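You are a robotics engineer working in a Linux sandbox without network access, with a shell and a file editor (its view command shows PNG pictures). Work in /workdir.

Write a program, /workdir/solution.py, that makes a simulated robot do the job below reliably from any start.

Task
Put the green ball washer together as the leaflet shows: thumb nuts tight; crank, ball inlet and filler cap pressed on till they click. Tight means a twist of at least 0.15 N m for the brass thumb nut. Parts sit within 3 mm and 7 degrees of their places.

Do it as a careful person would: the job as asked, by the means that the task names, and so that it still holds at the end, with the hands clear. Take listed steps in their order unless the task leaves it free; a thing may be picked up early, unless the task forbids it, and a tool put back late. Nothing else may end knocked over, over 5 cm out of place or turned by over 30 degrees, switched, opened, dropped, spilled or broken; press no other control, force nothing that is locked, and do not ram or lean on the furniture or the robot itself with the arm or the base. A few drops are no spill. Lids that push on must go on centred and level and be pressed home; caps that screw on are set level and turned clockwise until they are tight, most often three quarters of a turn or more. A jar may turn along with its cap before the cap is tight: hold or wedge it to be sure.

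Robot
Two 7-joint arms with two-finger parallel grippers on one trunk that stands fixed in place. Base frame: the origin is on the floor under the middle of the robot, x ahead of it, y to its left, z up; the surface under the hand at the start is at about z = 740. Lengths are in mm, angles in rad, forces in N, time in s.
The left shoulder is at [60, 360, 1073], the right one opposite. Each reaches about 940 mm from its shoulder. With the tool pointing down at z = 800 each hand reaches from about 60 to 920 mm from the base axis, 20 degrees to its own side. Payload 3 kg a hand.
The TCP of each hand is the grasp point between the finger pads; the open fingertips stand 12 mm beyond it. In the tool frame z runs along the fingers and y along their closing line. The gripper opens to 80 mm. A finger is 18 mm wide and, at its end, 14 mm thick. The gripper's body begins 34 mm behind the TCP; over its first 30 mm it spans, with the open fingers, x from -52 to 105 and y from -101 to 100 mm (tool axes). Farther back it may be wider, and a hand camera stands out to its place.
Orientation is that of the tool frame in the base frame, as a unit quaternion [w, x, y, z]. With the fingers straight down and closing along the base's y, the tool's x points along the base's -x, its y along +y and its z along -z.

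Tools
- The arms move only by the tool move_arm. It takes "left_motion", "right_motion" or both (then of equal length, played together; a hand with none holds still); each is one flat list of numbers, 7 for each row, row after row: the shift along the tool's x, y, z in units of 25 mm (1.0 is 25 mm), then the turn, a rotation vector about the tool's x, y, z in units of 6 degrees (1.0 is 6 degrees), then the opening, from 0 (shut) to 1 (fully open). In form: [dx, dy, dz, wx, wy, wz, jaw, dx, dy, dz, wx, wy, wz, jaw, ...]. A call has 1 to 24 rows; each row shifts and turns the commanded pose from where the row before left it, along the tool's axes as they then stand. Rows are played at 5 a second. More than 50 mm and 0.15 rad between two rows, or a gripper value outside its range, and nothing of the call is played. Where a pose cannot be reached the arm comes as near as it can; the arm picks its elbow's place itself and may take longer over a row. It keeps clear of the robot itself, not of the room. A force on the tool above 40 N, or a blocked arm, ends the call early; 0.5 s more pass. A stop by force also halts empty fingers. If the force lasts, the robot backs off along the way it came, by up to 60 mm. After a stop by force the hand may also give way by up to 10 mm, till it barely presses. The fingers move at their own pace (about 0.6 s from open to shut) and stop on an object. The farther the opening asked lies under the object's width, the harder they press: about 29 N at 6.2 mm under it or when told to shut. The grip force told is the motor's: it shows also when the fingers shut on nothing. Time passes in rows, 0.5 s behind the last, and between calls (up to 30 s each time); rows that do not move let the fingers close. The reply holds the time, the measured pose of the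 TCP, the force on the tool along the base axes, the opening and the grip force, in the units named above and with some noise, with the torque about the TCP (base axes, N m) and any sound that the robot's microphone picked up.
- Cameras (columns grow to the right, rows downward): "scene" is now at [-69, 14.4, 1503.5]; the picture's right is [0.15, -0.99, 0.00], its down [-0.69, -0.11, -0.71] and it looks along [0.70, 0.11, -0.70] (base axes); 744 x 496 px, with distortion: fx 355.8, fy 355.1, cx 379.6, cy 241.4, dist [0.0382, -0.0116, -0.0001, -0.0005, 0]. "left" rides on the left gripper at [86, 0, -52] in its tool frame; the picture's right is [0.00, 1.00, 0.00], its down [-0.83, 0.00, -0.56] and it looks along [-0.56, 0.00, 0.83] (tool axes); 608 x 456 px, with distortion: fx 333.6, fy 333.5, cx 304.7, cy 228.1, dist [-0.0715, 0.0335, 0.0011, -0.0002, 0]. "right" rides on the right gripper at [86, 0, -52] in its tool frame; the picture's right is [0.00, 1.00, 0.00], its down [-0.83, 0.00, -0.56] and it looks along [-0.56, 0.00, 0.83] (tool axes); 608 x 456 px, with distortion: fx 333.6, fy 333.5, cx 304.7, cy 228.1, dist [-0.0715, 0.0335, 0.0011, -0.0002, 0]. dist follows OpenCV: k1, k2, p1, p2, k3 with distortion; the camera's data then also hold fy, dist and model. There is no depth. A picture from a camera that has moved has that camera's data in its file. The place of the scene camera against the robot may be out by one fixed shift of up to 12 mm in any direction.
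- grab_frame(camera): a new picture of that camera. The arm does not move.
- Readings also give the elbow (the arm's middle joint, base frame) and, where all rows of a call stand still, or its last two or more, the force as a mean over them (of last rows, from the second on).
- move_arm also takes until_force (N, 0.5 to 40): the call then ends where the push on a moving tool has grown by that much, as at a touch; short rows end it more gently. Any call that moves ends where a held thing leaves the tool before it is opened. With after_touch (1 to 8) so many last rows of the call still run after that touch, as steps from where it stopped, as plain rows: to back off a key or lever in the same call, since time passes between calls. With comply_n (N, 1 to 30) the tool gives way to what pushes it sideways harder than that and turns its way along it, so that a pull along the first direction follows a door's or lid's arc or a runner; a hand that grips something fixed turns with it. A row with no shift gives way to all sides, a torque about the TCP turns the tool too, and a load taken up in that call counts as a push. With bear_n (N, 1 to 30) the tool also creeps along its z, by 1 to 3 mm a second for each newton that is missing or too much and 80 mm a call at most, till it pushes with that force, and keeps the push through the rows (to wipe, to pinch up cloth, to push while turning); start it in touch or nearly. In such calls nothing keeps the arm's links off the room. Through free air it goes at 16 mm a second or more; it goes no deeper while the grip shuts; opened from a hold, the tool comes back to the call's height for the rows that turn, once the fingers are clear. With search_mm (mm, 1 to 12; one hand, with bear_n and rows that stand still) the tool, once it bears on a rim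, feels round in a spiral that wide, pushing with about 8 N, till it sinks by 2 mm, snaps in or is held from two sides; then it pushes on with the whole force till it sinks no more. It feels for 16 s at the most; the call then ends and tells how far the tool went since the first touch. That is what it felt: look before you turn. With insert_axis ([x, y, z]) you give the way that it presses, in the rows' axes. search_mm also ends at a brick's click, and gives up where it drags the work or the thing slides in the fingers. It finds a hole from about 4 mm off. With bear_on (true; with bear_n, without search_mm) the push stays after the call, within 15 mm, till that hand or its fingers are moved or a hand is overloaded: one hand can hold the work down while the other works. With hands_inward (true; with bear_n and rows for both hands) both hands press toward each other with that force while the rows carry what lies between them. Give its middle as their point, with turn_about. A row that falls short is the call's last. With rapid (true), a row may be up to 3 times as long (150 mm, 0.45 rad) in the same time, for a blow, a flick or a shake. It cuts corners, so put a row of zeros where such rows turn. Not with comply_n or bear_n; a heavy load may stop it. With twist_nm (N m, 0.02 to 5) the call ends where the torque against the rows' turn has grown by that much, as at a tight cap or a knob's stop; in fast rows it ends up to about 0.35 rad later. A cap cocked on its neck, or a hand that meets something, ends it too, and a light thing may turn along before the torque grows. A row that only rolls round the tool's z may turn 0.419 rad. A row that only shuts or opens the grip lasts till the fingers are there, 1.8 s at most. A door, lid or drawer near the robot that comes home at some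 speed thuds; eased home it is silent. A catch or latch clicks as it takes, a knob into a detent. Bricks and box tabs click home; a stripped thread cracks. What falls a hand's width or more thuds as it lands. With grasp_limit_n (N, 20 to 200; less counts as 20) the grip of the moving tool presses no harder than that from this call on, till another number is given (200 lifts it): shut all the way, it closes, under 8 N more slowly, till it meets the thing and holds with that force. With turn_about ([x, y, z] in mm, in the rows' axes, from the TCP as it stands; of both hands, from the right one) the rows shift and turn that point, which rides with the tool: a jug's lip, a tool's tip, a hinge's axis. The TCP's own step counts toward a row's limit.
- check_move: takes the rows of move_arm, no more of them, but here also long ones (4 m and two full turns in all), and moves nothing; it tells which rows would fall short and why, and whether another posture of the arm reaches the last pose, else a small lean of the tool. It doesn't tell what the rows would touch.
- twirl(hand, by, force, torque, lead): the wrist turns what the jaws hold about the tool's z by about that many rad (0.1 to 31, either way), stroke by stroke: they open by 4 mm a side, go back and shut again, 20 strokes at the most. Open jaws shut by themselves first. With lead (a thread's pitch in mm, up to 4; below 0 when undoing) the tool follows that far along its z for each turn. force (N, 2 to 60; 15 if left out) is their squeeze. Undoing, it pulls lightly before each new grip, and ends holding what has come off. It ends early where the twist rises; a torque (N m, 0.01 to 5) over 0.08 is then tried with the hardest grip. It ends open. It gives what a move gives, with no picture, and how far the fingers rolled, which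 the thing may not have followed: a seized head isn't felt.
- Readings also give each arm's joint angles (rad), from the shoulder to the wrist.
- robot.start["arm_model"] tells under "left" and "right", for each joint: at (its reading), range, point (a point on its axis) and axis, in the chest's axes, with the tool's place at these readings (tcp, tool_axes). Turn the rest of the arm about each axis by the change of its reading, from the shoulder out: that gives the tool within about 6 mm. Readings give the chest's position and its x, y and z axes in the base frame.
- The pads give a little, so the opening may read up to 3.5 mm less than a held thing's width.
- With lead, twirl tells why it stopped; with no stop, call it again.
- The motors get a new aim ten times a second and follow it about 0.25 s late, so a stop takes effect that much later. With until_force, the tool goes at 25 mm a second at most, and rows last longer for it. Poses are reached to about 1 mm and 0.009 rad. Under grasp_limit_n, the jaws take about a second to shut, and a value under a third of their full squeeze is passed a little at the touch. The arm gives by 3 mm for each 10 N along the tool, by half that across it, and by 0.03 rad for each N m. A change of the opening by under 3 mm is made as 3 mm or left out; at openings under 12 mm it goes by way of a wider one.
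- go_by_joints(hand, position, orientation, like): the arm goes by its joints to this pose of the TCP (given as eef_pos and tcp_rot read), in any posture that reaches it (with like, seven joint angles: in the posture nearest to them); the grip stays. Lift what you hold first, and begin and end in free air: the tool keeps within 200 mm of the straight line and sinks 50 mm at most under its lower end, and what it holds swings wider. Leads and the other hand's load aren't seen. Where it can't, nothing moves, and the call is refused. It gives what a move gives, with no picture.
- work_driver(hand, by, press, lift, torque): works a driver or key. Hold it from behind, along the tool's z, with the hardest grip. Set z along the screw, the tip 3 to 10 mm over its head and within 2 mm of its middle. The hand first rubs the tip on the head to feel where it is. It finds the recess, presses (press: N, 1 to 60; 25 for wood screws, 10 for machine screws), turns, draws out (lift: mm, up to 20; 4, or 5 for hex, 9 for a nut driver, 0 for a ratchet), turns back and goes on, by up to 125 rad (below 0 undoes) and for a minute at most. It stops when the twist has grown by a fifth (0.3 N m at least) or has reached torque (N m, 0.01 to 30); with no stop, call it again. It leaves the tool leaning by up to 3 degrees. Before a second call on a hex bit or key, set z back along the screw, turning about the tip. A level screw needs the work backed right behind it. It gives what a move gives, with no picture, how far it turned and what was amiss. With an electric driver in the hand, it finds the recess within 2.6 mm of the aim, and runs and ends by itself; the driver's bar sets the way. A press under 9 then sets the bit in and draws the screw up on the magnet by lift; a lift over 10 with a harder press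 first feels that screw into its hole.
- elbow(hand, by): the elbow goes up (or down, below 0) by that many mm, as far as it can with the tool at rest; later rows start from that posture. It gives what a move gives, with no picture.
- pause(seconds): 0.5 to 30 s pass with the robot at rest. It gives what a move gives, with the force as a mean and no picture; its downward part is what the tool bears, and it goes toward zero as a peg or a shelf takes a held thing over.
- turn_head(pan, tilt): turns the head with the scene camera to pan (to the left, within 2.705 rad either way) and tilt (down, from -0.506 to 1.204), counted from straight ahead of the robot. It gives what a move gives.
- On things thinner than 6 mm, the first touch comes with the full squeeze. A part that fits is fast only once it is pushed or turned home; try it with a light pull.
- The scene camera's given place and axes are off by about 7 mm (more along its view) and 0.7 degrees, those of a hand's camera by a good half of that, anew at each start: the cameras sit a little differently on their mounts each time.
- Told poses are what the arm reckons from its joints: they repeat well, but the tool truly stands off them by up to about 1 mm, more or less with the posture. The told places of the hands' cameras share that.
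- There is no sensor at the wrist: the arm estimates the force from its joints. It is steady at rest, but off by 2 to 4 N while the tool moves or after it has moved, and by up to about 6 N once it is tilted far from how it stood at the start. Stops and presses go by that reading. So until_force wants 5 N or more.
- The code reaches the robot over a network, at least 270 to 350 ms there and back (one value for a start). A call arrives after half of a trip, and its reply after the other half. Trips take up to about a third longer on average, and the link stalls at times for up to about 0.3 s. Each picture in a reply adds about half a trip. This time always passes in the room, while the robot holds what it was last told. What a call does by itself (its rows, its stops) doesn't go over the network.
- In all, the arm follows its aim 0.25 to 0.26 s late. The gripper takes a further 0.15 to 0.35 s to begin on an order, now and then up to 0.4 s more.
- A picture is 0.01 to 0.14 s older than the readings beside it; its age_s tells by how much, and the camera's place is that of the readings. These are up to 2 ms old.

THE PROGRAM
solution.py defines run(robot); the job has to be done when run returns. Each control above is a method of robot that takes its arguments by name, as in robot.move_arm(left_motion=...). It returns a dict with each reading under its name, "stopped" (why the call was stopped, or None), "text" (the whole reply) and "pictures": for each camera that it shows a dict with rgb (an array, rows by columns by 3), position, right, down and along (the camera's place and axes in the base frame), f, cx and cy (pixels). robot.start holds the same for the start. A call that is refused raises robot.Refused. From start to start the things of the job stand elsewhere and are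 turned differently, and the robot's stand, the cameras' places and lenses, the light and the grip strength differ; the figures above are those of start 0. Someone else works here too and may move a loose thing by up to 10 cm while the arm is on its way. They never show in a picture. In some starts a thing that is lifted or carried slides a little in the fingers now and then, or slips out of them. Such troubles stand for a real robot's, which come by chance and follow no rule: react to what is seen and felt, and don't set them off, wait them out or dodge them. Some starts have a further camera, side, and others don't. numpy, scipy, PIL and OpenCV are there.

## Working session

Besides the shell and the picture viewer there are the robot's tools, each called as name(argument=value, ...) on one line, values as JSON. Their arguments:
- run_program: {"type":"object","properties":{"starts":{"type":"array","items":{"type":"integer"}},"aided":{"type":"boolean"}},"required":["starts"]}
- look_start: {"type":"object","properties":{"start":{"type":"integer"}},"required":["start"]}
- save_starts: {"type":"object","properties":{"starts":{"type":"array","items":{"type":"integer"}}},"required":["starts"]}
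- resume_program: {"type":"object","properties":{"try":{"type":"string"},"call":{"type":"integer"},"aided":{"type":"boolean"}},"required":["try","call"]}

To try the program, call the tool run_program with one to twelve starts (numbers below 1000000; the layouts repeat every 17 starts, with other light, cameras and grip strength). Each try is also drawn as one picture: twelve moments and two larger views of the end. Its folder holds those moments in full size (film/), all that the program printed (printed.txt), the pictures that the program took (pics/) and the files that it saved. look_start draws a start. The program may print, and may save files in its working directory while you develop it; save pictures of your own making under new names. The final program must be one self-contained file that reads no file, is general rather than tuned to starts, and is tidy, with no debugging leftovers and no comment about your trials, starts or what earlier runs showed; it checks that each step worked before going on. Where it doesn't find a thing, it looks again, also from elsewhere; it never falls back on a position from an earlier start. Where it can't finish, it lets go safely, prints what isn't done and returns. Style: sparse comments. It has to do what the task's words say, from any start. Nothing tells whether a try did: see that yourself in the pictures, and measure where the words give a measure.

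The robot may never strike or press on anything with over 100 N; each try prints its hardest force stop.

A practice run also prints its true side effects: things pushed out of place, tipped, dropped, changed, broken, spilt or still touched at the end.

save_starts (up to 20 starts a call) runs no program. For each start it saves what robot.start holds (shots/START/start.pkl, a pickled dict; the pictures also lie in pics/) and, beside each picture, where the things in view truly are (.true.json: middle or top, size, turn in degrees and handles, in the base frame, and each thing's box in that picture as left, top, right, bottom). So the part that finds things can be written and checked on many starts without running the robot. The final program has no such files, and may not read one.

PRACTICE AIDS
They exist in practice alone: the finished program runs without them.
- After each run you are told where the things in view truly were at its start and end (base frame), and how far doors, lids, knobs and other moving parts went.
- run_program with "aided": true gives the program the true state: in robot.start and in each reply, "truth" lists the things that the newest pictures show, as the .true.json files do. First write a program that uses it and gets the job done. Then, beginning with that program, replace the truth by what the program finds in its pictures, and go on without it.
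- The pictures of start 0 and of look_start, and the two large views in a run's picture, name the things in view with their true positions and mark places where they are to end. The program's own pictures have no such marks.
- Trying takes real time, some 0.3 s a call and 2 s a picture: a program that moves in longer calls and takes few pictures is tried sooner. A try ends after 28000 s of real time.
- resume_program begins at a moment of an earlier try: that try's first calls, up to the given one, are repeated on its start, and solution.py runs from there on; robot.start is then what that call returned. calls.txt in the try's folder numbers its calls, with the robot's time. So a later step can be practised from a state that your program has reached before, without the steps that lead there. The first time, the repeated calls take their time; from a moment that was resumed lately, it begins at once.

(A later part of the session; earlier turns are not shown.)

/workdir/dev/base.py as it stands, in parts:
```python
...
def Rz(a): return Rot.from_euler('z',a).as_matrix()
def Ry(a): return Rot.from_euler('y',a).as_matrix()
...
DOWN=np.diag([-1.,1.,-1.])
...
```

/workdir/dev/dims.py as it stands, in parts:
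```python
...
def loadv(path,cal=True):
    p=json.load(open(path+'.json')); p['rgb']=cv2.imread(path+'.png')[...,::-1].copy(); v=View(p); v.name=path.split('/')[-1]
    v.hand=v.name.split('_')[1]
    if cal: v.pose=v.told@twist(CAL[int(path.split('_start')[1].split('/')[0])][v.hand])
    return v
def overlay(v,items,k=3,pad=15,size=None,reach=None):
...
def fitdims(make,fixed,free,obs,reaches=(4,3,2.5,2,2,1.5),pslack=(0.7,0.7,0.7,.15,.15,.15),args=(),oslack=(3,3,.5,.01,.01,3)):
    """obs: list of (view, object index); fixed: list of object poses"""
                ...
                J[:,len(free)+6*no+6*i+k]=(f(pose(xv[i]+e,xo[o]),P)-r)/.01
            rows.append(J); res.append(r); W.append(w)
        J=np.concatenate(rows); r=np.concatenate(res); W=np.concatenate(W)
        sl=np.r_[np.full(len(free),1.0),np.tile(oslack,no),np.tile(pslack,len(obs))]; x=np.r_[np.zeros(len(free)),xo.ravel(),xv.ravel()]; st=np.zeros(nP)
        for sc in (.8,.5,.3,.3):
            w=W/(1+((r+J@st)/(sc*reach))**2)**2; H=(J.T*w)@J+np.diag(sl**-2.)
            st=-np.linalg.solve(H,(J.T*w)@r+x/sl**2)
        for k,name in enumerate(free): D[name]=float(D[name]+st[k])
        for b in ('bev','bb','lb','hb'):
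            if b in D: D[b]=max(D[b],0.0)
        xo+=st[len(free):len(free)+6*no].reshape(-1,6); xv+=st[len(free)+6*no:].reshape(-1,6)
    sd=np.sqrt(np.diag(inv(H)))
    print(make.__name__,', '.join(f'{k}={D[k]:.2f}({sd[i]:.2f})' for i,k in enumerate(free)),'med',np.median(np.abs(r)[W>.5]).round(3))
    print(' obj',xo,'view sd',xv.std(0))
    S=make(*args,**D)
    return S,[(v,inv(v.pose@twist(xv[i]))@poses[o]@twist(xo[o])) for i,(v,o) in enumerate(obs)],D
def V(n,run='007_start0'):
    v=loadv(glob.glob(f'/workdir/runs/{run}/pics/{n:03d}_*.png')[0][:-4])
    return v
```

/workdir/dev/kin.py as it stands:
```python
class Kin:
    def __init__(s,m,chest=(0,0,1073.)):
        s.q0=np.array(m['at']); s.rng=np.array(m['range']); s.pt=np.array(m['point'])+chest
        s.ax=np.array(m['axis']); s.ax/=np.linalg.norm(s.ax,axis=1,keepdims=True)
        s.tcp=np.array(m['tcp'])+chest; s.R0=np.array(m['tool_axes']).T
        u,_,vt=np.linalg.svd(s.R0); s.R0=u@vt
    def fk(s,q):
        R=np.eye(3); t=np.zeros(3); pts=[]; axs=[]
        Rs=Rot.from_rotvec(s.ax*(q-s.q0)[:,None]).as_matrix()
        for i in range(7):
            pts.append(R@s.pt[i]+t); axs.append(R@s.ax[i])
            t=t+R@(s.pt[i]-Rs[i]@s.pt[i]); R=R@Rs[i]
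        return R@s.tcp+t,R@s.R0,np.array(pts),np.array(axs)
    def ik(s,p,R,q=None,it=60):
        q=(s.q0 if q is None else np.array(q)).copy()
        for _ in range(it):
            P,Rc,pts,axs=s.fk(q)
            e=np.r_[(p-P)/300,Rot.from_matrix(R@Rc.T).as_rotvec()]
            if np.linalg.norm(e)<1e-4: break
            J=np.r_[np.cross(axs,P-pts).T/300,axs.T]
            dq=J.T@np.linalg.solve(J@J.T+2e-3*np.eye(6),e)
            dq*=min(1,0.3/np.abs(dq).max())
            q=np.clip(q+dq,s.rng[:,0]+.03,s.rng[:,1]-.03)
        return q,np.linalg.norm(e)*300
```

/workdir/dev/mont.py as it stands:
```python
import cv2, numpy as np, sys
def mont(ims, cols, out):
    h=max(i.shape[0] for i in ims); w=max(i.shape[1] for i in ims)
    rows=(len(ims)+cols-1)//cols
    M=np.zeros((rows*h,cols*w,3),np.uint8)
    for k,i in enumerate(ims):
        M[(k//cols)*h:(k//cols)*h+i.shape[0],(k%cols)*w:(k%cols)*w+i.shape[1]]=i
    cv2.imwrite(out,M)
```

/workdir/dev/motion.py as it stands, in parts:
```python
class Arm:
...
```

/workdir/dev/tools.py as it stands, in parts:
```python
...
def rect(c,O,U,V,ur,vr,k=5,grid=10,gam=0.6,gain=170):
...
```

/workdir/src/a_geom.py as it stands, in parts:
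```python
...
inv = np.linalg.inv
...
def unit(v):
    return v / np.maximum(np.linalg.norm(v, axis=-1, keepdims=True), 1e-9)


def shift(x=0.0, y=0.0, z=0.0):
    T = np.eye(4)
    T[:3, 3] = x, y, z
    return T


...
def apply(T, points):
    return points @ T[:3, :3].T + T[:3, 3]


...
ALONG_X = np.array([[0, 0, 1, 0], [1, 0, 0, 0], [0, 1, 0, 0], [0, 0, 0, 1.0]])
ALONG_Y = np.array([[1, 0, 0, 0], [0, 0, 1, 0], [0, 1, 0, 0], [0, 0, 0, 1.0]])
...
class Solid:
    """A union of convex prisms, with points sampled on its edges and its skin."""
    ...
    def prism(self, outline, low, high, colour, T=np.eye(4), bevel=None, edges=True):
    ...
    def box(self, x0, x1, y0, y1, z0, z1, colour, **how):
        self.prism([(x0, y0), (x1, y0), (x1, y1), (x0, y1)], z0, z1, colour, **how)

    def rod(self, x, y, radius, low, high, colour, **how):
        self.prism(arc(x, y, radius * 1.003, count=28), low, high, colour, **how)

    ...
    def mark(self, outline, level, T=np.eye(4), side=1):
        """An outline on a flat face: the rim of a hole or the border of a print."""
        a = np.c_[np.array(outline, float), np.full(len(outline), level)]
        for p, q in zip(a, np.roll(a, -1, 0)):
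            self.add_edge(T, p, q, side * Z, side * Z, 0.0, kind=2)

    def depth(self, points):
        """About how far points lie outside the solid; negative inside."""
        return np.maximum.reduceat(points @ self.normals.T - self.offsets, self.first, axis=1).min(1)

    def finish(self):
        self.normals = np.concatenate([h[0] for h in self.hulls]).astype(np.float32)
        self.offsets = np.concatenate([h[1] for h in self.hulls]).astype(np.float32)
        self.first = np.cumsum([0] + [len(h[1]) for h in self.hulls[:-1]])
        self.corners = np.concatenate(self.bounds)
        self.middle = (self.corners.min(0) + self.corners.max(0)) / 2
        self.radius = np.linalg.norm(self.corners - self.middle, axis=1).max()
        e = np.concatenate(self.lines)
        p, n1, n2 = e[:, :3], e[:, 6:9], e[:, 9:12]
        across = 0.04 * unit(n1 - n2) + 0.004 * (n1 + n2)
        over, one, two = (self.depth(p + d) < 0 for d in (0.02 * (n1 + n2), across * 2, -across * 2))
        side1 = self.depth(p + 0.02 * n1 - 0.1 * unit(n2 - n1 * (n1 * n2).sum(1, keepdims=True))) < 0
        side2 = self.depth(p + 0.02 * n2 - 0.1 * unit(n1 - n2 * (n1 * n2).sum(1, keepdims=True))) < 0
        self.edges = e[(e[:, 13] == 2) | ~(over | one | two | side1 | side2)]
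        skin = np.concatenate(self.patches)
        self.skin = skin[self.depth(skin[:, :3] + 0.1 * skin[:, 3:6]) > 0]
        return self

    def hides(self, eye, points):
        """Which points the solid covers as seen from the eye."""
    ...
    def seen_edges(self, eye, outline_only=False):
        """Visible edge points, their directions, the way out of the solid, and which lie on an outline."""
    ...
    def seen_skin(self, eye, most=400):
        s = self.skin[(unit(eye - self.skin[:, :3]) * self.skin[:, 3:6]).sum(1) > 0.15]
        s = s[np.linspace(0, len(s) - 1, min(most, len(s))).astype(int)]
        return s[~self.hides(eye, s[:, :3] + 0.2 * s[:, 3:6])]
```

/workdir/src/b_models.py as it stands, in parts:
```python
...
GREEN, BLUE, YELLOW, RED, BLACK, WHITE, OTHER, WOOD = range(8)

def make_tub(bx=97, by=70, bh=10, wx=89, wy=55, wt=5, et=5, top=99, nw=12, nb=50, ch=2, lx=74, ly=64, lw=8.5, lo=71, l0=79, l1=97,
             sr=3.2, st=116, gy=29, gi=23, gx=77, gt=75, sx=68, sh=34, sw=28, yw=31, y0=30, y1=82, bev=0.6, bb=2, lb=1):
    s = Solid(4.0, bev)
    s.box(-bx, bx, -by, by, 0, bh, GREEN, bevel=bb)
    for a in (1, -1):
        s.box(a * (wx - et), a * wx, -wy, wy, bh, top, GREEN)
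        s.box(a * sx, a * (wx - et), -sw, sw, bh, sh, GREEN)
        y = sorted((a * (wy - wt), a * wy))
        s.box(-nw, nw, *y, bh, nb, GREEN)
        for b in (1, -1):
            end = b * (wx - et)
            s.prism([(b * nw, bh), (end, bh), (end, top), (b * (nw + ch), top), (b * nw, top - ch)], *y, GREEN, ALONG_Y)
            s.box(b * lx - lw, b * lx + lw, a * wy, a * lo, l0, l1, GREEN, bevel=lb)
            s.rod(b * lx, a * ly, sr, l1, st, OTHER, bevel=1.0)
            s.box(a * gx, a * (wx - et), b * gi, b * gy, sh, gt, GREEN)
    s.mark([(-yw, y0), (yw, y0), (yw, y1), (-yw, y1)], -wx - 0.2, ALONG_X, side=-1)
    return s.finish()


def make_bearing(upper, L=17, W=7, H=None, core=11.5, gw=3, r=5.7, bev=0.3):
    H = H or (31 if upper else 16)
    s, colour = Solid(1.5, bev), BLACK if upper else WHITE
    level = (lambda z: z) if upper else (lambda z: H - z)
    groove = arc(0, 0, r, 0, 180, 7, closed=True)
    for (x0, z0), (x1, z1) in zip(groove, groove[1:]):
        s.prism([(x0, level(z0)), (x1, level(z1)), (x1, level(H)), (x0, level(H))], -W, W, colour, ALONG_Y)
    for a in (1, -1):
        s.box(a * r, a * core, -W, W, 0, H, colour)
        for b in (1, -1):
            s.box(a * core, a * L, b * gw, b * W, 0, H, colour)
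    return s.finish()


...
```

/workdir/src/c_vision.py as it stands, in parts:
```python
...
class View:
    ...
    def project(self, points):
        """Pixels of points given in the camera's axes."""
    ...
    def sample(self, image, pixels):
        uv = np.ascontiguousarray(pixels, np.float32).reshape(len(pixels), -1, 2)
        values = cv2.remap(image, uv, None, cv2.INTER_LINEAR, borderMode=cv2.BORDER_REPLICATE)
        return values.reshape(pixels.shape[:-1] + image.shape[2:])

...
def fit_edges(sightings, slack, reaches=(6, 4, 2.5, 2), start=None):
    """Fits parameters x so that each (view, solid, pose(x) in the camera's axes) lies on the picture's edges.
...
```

View /workdir/v/a.png

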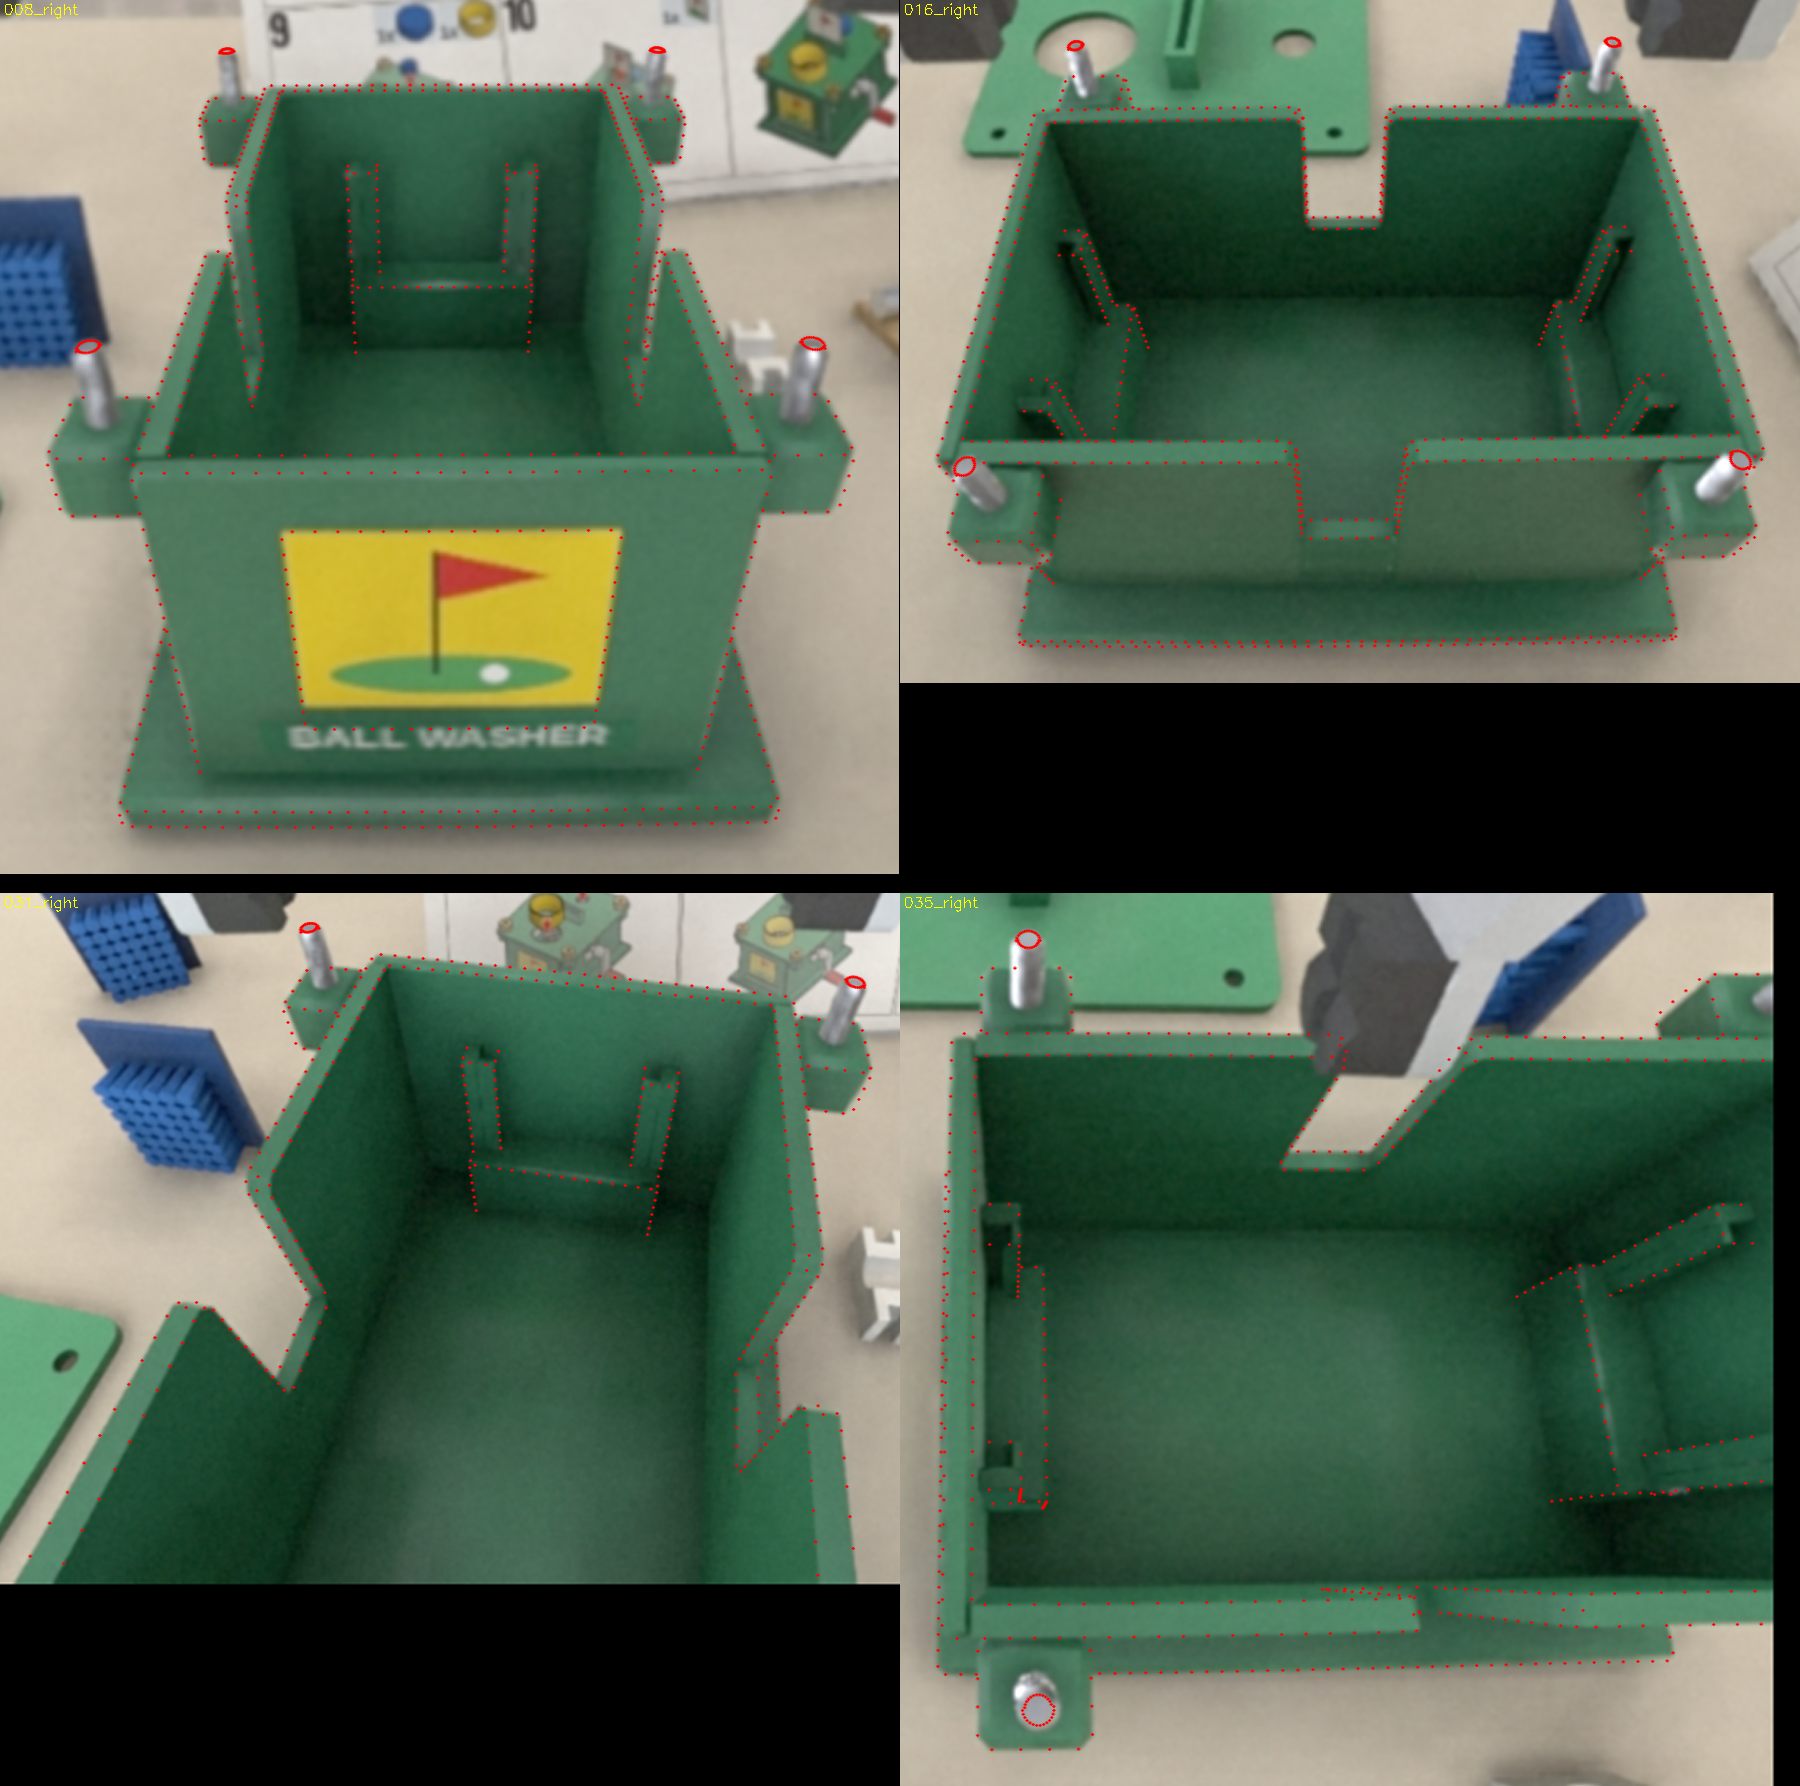

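```bash
cd /workdir; cat > dev/t.py <<'E'
exec(open('/workdir/dev/dims.py').read())
s=Solid(4.0); s.rod(0,0,3,0,18,0); s.finish()
print(len(s.edges),(s.edges[:,13]==1).sum())
p,a,o,r=s.seen_edges(np.array([200,10,100.])); print(p[np.abs(a[:,2])>.5])
E
python3 dev/t.py
```

```text
56 0
[]
```

```bash
cd /workdir; cat > dev/t.py <<'E'
exec(open('/workdir/dev/dims.py').read())
s=Solid(4.0); s.rod(0,0,3,0,18,0); s.finish()
e=np.concatenate(s.lines); print(len(e),(e[:,13]==1).sum()); e=e[e[:,13]==1][:2]; print(e)
p, n1, n2 = e[:, :3], e[:, 6:9], e[:, 9:12]
np.set_printoptions(precision=4)
print(s.depth(p),s.depth(p+.02*(n1+n2)),s.depth(p+.08*unit(n1-n2)+.008*(n1+n2)),s.depth(p + 0.02 * n1 - 0.1 * unit(n2 - n1 * (n1 * n2).sum(1, keepdims=True))))
E
python3 dev/t.py
```

```text
168 112
[[ 3.01  0.    2.25  0.    0.    1.    0.99 -0.11  0.    0.99  0.11  0.    0.3   1.  ]
 [ 3.01  0.    6.75  0.    0.    1.    0.99 -0.11  0.    0.99  0.11  0.    0.3   1.  ]]
[-0. -0.] [0.0395 0.0395] [0.0248 0.0248] [0.02 0.02]
```

```bash
cd /workdir; python3 - <<'E'
s=open('src/a_geom.py').read()
old=s[s.index("        across = 0.04"):s.index("        skin = np.concatenate")]
new='''        free = self.depth(p + 0.02 * (n1 + n2)) > 0
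        for a, b in ((n1, n2), (n2, n1)):
            free &= self.depth(p + 0.02 * a - 0.1 * unit(b - a * (a * b).sum(1, keepdims=True))) > 0
        self.edges = e[free | (e[:, 13] == 2)]
'''
open('src/a_geom.py','w').write(s.replace(old,new))
s=open('src/b_models.py').read()
a=s.index('def make_tub'); b=s.index('def make_bearing')
s=s[:a]+'''def make_tub(bx=98, by=72, bh=8, wx=90, wy=55, wt=5, et=5, top=99, etop=99, ey=55, nw=12, nb=50.5, ch=2, lx=75, ly=63, lw=9, lo=72, l0=83, l1=97,
             sr=3, st=116, gy=30, gs=26, gi=21, gx=77, gl=80, gt=75, sx=70, sh=36, sw=30, yw=30.4, y0=33, y1=85, bev=0.2, bb=2, lb=1.5, eb=1.2, sb=1):
    s = Solid(4.0, bev)
    s.box(-bx, bx, -by, by, 0, bh, GREEN, bevel=bb)
    for a in (1, -1):
        s.box(a * (wx - et), a * wx, -ey, ey, bh, etop, GREEN, bevel=eb)
        s.box(a * sx, a * (wx - et), -sw, sw, bh, sh, GREEN, bevel=1.5)
        y = sorted((a * (wy - wt), a * wy))
        s.box(-nw, nw, *y, bh, nb, GREEN)
        for b in (1, -1):
            end = b * (wx - et)
            s.prism([(b * nw, bh), (end, bh), (end, top), (b * (nw + ch), top), (b * nw, top - ch)], *y, GREEN, ALONG_Y)
            s.box(b * lx - lw, b * lx + lw, a * wy, a * lo, l0, l1, GREEN, bevel=lb)
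            s.rod(b * lx, a * ly, sr, l1, st, OTHER, bevel=sb)
            s.box(a * gx, a * (wx - et), b * gs, b * gy, sh, gt, GREEN)
            s.box(a * gx, a * gl, b * gi, b * gs, sh, gt, GREEN)
    s.mark([(-yw, y0), (yw, y0), (yw, y1), (-yw, y1)], -wx - 0.2, ALONG_X, side=-1)
    return s.finish()


'''+s[b:]
open('src/b_models.py','w').write(s)
E
sed -i "s/('bev','bb','lb','hb')/('bev','bb','lb','hb','eb','sb')/" dev/dims.py
cat > dev/t.py <<'E'
exec(open('/workdir/dev/dims.py').read())
free='bx by bh wx wy wt top nw nb lx ly lw lo l0 l1 sr st gy gs gl gi gx gt sx sh sw yw y0 y1 bev bb lb eb sb'.split()
obs=[(V(n),0) for n in (5,8,12,16,19,23,27,31,35,39,181,184,188,191,194)]
S,out,D=fitdims(make_tub,[shift(719.6,49.7,740)],free,obs,reaches=(3,3,2.5,2,2,1.5),oslack=(3,3,.01,.01,.01,3))
fs=[int(f.split('/')[-1][:3]) for f in sorted(glob.glob('/workdir/runs/006_start7/pics/*.png'))[3:]]
obs=[(V(n,'006_start7'),0) for n in fs[:10]+fs[-5:]]
S,out2,D=fitdims(make_tub,[shift(719.6,149.7,740)],free,obs,reaches=(5,4,3,2.5,2,2,1.5),oslack=(3,3,.01,.01,.01,3))
v,T=out[8]; v.pose=inv(T)
import tools as tl
class C: 
    rgb=v.rgb
    def proj(s,P): return v.project(apply(T,P))
ims=[tl.rect(C(),[0,0,75],X,Y,(-95,-60),(-40,40),10,5,gain=90),tl.rect(C(),[0,0,75],X,Y,(60,95),(-40,40),10,5,gain=90)]
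v,T=out[3]
C.rgb=v.rgb
ims+=[tl.rect(C(),[0,0,75],X,Y,(-95,-60),(-40,40),10,5,gain=90),tl.rect(C(),[0,0,75],X,Y,(60,95),(-40,40),10,5,gain=90)]
v,T=out[7]
C.rgb=v.rgb
ims+=[tl.rect(C(),[0,0,75],X,Y,(60,95),(-40,40),10,5,gain=90)]
mont(ims,5,'/workdir/v/a.png')
E
time python3 dev/t.py
```

```text
make_tub bx=97.69(0.11), by=71.42(0.10), bh=8.61(0.19), wx=89.93(0.08), wy=54.96(0.07), wt=5.04(0.10), top=99.41(0.09), nw=12.16(0.06), nb=51.10(0.16), lx=75.06(0.07), ly=63.08(0.06), lw=8.94(0.09), lo=71.92(0.11), l0=83.25(0.21), l1=97.51(0.15), sr=3.09(0.03), st=116.72(0.09), gy=29.86(0.09), gs=25.87(0.26), gl=80.09(0.15), gi=20.73(0.10), gx=76.62(0.10), gt=75.20(0.20), sx=69.81(0.14), sh=37.03(0.26), sw=29.90(0.17), yw=30.28(0.10), y0=35.35(0.31), y1=86.06(0.22), bev=0.00(0.20), bb=0.00(0.32), lb=0.47(0.36), eb=0.91(0.10), sb=4.29(0.17) med 0.262
 obj [[ 0.03 -0.09 -0.    0.    0.    0.  ]] view sd [0.3  0.24 0.31 0.05 0.03 0.03]
make_tub bx=97.93(0.11), by=71.41(0.11), bh=8.48(0.19), wx=90.02(0.08), wy=55.14(0.08), wt=5.20(0.14), top=99.03(0.10), nw=12.25(0.07), nb=50.75(0.16), lx=75.20(0.07), ly=63.16(0.07), lw=9.10(0.10), lo=72.22(0.14), l0=82.88(0.24), l1=97.58(0.17), sr=2.91(0.05), st=116.14(0.11), gy=30.05(0.11), gs=25.63(0.17), gl=78.27(0.20), gi=20.62(0.11), gx=76.70(0.13), gt=74.82(0.18), sx=69.77(0.16), sh=37.27(0.27), sw=30.21(0.20), yw=30.33(0.15), y0=34.88(0.31), y1=85.82(0.23), bev=0.18(0.26), bb=0.00(0.33), lb=1.06(0.44), eb=1.16(0.12), sb=3.73(0.23) med 0.283
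 obj [[-0.03  1.    0.    0.    0.   -0.04]] view sd [0.22 0.38 0.42 0.05 0.04 0.05]
real	0m45.033s
user	1m28.070s
sys	0m0.830s
```

View /workdir/v/a.png

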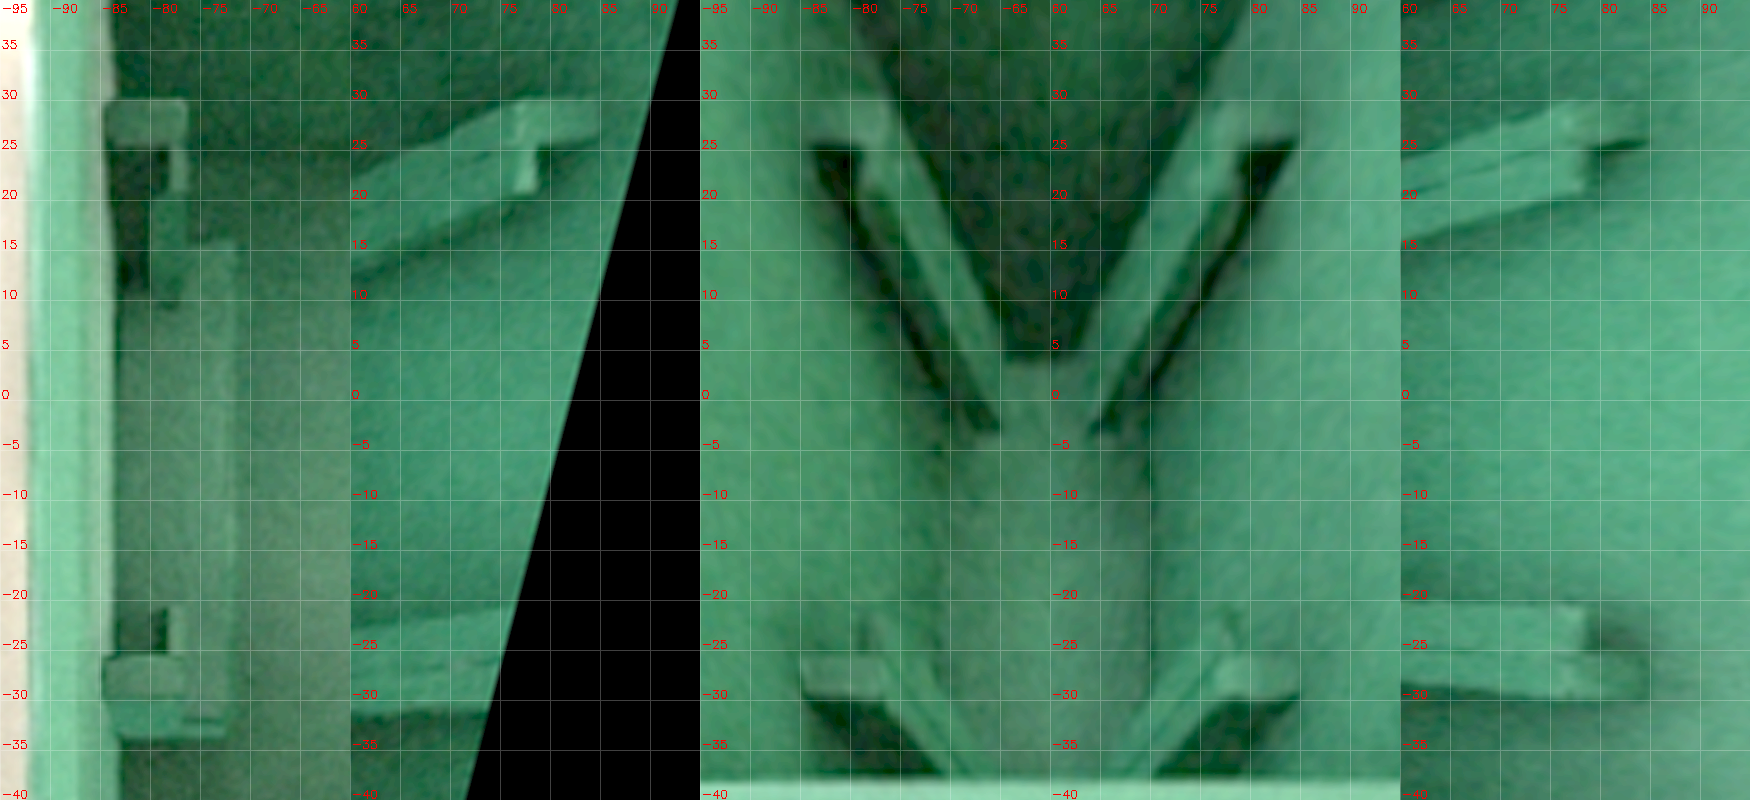

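```bash
cd /workdir; export OMP_NUM_THREADS=1 OPENBLAS_NUM_THREADS=1; cat > dev/t.py <<'E'
exec(open('/workdir/dev/dims.py').read())
ims=[]
def go(make,poses,free,ns,args=(),show=2,**k):
    obs=[(V(n),0) if isinstance(n,int) else (V(n[0]),n[1]) for n in ns]
    S,out,D=fitdims(make,poses,free.split(),obs,args=args,**k)
    for v,T in out[:show]: ims.append(overlay(v,[(S,T)],size=440))
go(make_bearing,[shift(603,-77,740)@rz(4)],'L W core gw r bev',(101,67,42,47,51,55,58,71,110),(False,))
go(make_bearing,[shift(662,-227,740)@rz(24)],'L W core gw r bev',(63,71,58,67,74,79,83,86,101),(True,))
go(make_pad,[shift(812,197,740)@rz(2),shift(902,277,740)@rz(35)@shift(7)],'t w H bw b0 b1 bt bev',(171,(178,1),168,174,31,27,(31,1),(174,1),184,12),oslack=(3,3,.1,.01,.01,3))
go(make_roller,[shift(805,-166,772)@rz(13)@shift(0,10,0)],'y0 y1 r cr c1 c2 c3 cw bw br',(90,94,97,106,110,67,58),oslack=(3,3,1,1,.01,3))
go(make_crank,[shift(642,-143,750)@rz(-14)@shift(-21,27.5,0)@ry(-90)],'r hl pt arm hr L br neck pr hb',(101,58,47,42,55,63,67,71,74,83,86),oslack=(3,3,.3,.01,.01,3))
go(make_lid,[shift(643,258,740)@rz(-1)],'L W t cr hx hy hr ix ir fx fr r0 r1 rw H s0 s1 sw bev',(119,123,116,126,147,133,12,23,35),reaches=(8,6,5,4,3,2.5,2,2,1.5))
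go(make_nut,[shift(563,-158,740)],'r H hr bev',(67,47,42,51,58,63,71,110),show=1)
go(make_inlet,[shift(633,509,740)],'r ir H h sr bev',(137,140,130,144,151),show=2)
go(make_cap,[shift(688,404,740)],'r H h sr bev',(151,144,147,154,133,137,161),show=1)
go(make_sign,[shift(799,402,745)@rz(3)],'t w H fy0 fy1 f0 f1 f2 bev',(164,161,158,151,147),reaches=(8,6,4,3,2,1.5))
mont(ims,5,'/workdir/v/a.png')
E
time python3 dev/t.py
```

```text
make_bearing L=16.82(0.07), W=6.92(0.04), core=11.50(0.08), gw=3.10(0.05), r=5.61(0.09), bev=0.19(0.14) med 0.152
 obj [[-0.08 -0.18 -0.44 -0.   -0.   -0.06]] view sd [0.13 0.17 0.1  0.02 0.02 0.01]
make_bearing L=16.83(0.05), W=6.86(0.05), core=11.51(0.10), gw=3.09(0.06), r=5.47(0.13), bev=0.40(0.16) med 0.14
 obj [[-0.52 -0.34 -0.1  -0.    0.    0.21]] view sd [0.17 0.18 0.17 0.02 0.02 0.01]
make_pad t=-0.05(0.23), w=25.07(0.10), H=60.12(0.28), bw=18.29(0.08), b0=1.23(0.35), b1=45.39(0.31), bt=17.19(0.15), bev=0.00(0.42) med 0.159
 obj [[ 0.   -0.71  0.01  0.    0.    0.22]
 [-0.08 -0.26 -0.02  0.    0.    0.4 ]] view sd [0.19 0.15 0.26 0.02 0.04 0.02]
make_roller y0=-81.23(0.20), y1=61.06(0.19), r=4.99(0.04), cr=7.98(0.05), c1=42.20(0.14), c2=42.59(0.13), c3=66.30(0.16), cw=4.21(0.09), bw=21.59(0.08), br=26.03(0.08) med 0.255
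 obj [[ 0.22  0.36 -0.76 -0.02 -0.    0.34]] view sd [0.09 0.06 0.24 0.01 0.02 0.03]
make_crank r=9.95(0.06), hl=15.89(0.11), pt=4.48(0.07), arm=41.89(0.12), hr=9.57(0.04), L=54.41(0.19), br=5.24(0.20), neck=2.29(0.17), pr=10.00(0.06), hb=2.37(0.28) med 0.331
 obj [[-0.41 -0.37  0.11  0.    0.   -0.06]] view sd [0.16 0.16 0.13 0.02 0.02 0.03]
make_lid L=90.99(0.11), W=73.95(0.10), t=4.75(0.11), cr=8.18(0.24), hx=74.96(0.11), hy=62.99(0.10), hr=3.62(0.05), ix=-46.97(0.10), ir=25.28(0.06), fx=54.90(0.14), fr=10.68(0.09), r0=3.56(0.10), r1=12.85(0.10), rw=35.33(0.23), H=24.84(0.14), s0=3.60(0.09), s1=8.23(0.11), sw=30.44(0.19), bev=0.24(0.19) med 0.112
 obj [[-0.6  -0.4   0.21  0.    0.    0.3 ]] view sd [0.1  0.15 0.26 0.04 0.02 0.02]
make_nut r=10.86(0.05), H=13.24(0.16), hr=3.96(0.08), bev=1.63(0.18) med 0.248
 obj [[-0.3  -0.33 -0.58  0.    0.   -0.33]] view sd [0.12 0.26 0.29 0.04 0.02 0.01]
make_inlet r=28.92(0.13), ir=26.32(0.14), H=31.30(0.26), h=7.11(0.28), sr=22.82(0.32), bev=0.00(0.26) med 0.195
 obj [[-1.01 -0.79 -0.    0.    0.   -0.56]] view sd [0.12 0.11 0.07 0.01 0.01 0.01]
make_cap r=14.67(0.06), H=18.81(0.35), h=6.65(0.33), sr=8.75(0.38), bev=0.00(0.30) med 0.256
 obj [[-0.63 -1.36  0.14 -0.   -0.    0.31]] view sd [0.07 0.09 0.17 0.02 0.01 0.  ]
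make_sign t=0.16(0.25), w=29.94(0.14), H=72.27(0.31), fy0=2.95(0.13), fy1=-18.21(0.46), f0=45.50(0.40), f1=64.58(0.41), f2=55.42(0.36), bev=0.13(0.44) med 0.287
 obj [[-1.55 -0.06 -0.57 -0.    0.   -3.33]] view sd [0.14 0.5  0.33 0.06 0.02 0.04]
real	0m11.810s
user	0m11.664s
sys	0m0.124s
```

View /workdir/v/a.png

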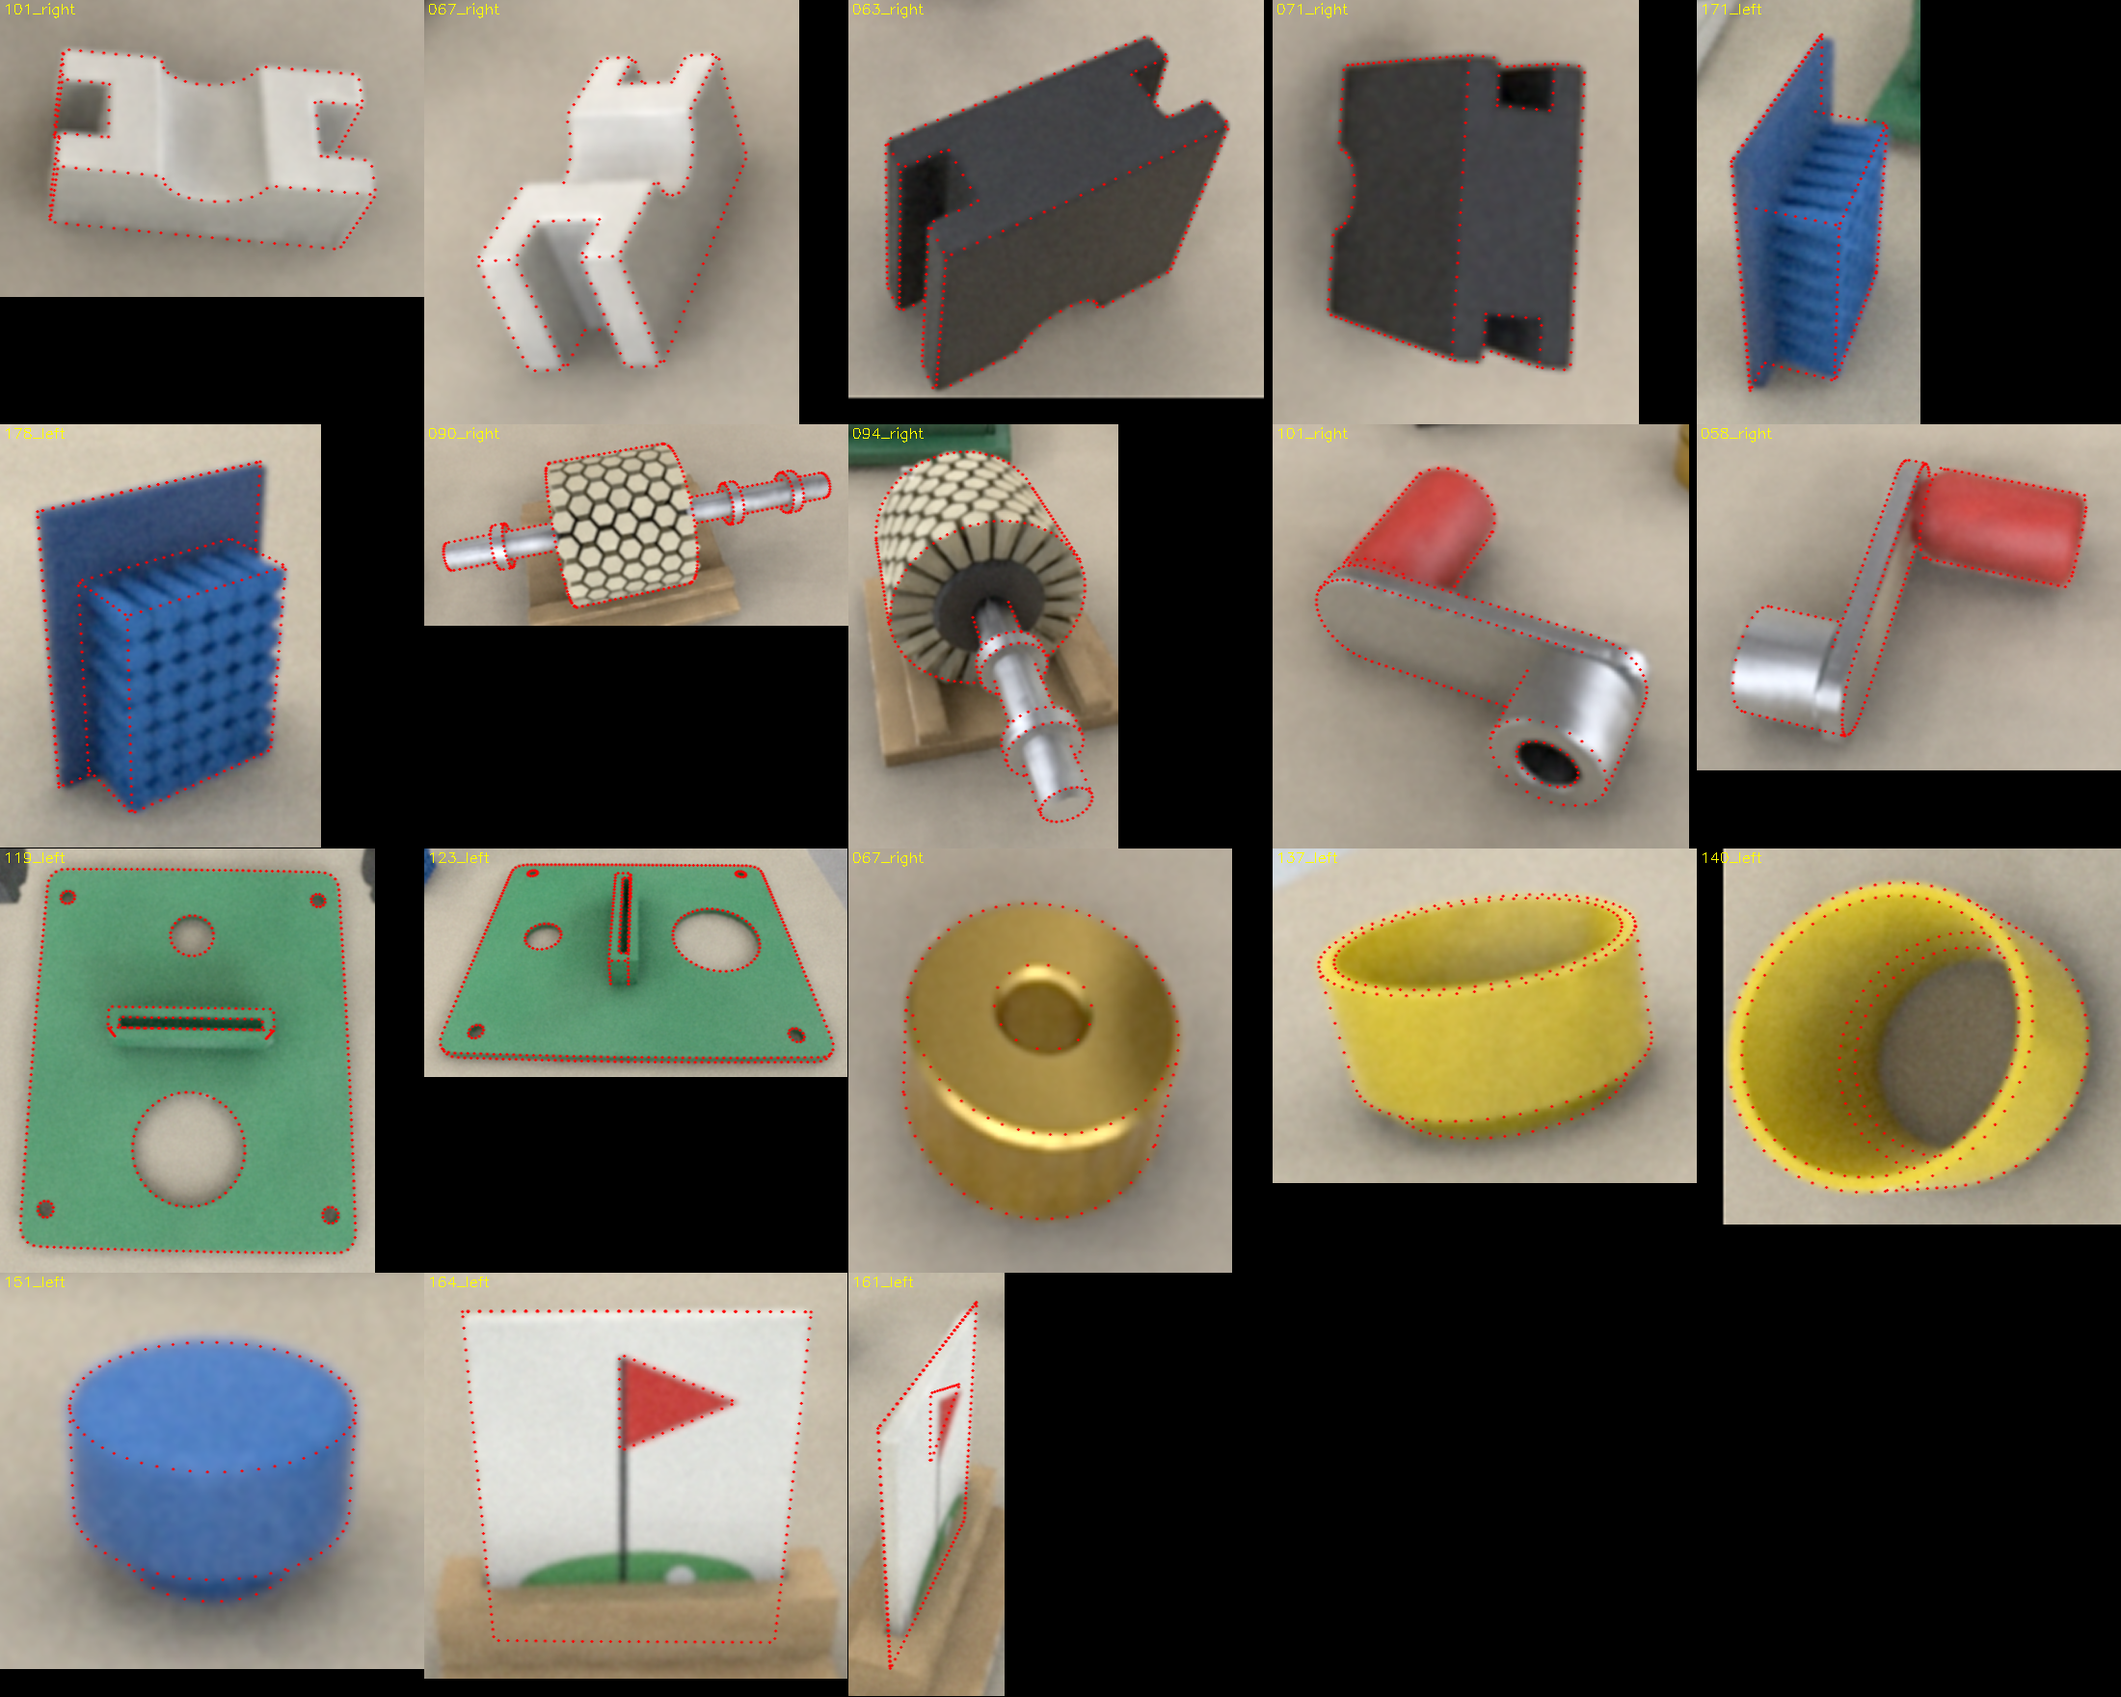

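```bash
cd /workdir; export OMP_NUM_THREADS=1 OPENBLAS_NUM_THREADS=1; cat > dev/t.py <<'E'
exec(open('/workdir/dev/dims.py').read())
S=make_tub()
ims=[]
for s in range(17):
    v=loadv(f'/workdir/shots/{s}/pics/000_scene',False)
    f=cv2.GaussianBlur(v.rgb.astype(np.float32),(0,0),0.8)+8
    g=np.log(f[...,1]/f[...,0])
    m=(g>0.3).astype(np.float32)*2-1
    eye=np.array([-69-720,0,760.])
    sk=S.seen_skin(eye,600)[:,:3]
    p,_,out,_=S.seen_edges(eye,True); o=p+out*8; o=o[~S.hides(eye,o)]
    best=[]
    for x in range(600,850,5):
        ys=np.arange(-150,300,5)
        off=np.c_[np.full(len(ys),x),ys,np.full(len(ys),740)]
        sc=v.sample(m,v.project(apply(inv(v.pose),sk[None]+off[:,None]))).mean(1)-.5*v.sample(m,v.project(apply(inv(v.pose),o[None]+off[:,None]))).mean(1)
        best.append((sc.max(),x,ys[sc.argmax()]))
    b=max(best)
    T=shift(b[1],b[2],740)
    x,q=fit_edges([(v,S,lambda x:inv(v.pose)@T@shift(x[0],x[1],0)@rz(x[2]))],[20,20,5],(3,2,2))
    print(s,np.round(b[0],2),T[:2,3]+x[:2],x[2].round(1),np.round(q,2))
E
time python3 dev/t.py
cat > dev/ex1.py <<'E'
def run(robot):
    R=Arm(robot,'right'); L=Arm(robot,'left')
    L.go([560,330,1100],jaw=1); R.go([560,-60,1080],jaw=1)
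    T=Rz(-np.pi/2)@Ry(-0.98)@DOWN
    L.go([560,250,1120],Rz(-np.pi/2)@DOWN)
    L.go([520,150,1130],T); robot.grab_frame(camera='left')
    R.go(R.p,Rz(0.8)@DOWN); robot.grab_frame(camera='left')
    L.go([560,200,1130],T)
    R.go(R.p,Rz(np.pi/2)@DOWN); robot.grab_frame(camera='left')
    R.go(R.p,Rz(-np.pi/2)@DOWN); robot.grab_frame(camera='left')
    R.go(R.p,jaw=0.2); robot.pause(seconds=1); robot.grab_frame(camera='left'); robot.grab_frame(camera='right')
    R.go(R.p,DOWN,jaw=0.5); robot.grab_frame(camera='right')
    R.go(R.p,jaw=0.0); robot.pause(seconds=1); o=robot.grab_frame(camera='right')
    L.go([540,130,1060],Rz(-np.pi/2)@Ry(-1.3)@DOWN); robot.grab_frame(camera='left')
    R.go(R.p,jaw=1.0); robot.pause(seconds=1); robot.grab_frame(camera='left')
E
cat dev/base.py dev/kin.py dev/motion.py dev/ex1.py > solution.py
```

```text
0 0.57 [729.84  61.19] 0.6 [0.55]
1 0.53 [816.78  44.17] -1.5 [0.28]
2 0.62 [728.55  44.3 ] -0.2 [0.51]
3 0.61 [726.63  41.54] -0.1 [0.58]
4 0.64 [738.52  50.74] 0.4 [0.6]
5 0.63 [736.13  38.16] -0.7 [0.47]
6 0.67 [719.05  53.75] 0.1 [0.45]
7 0.66 [723.91 163.87] 0.6 [0.53]
8 0.67 [717.39  57.27] 0.2 [0.49]
9 0.63 [735.46 144.55] -0.2 [0.47]
10 0.57 [696.34  50.04] -0.1 [0.48]
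11 0.55 [715.88  64.78] 0.7 [0.46]
12 0.54 [715.81 127.09] -0.4 [0.52]
13 0.56 [690.9   53.12] 0.5 [0.38]
14 0.57 [704.63 152.86] 0.0 [0.47]
15 0.61 [830.04  42.65] 0.7 [0.31]
16 0.54 [728.29  41.26] -0.3 [0.44]
real	0m3.893s
user	0m3.812s
sys	0m0.068s
```

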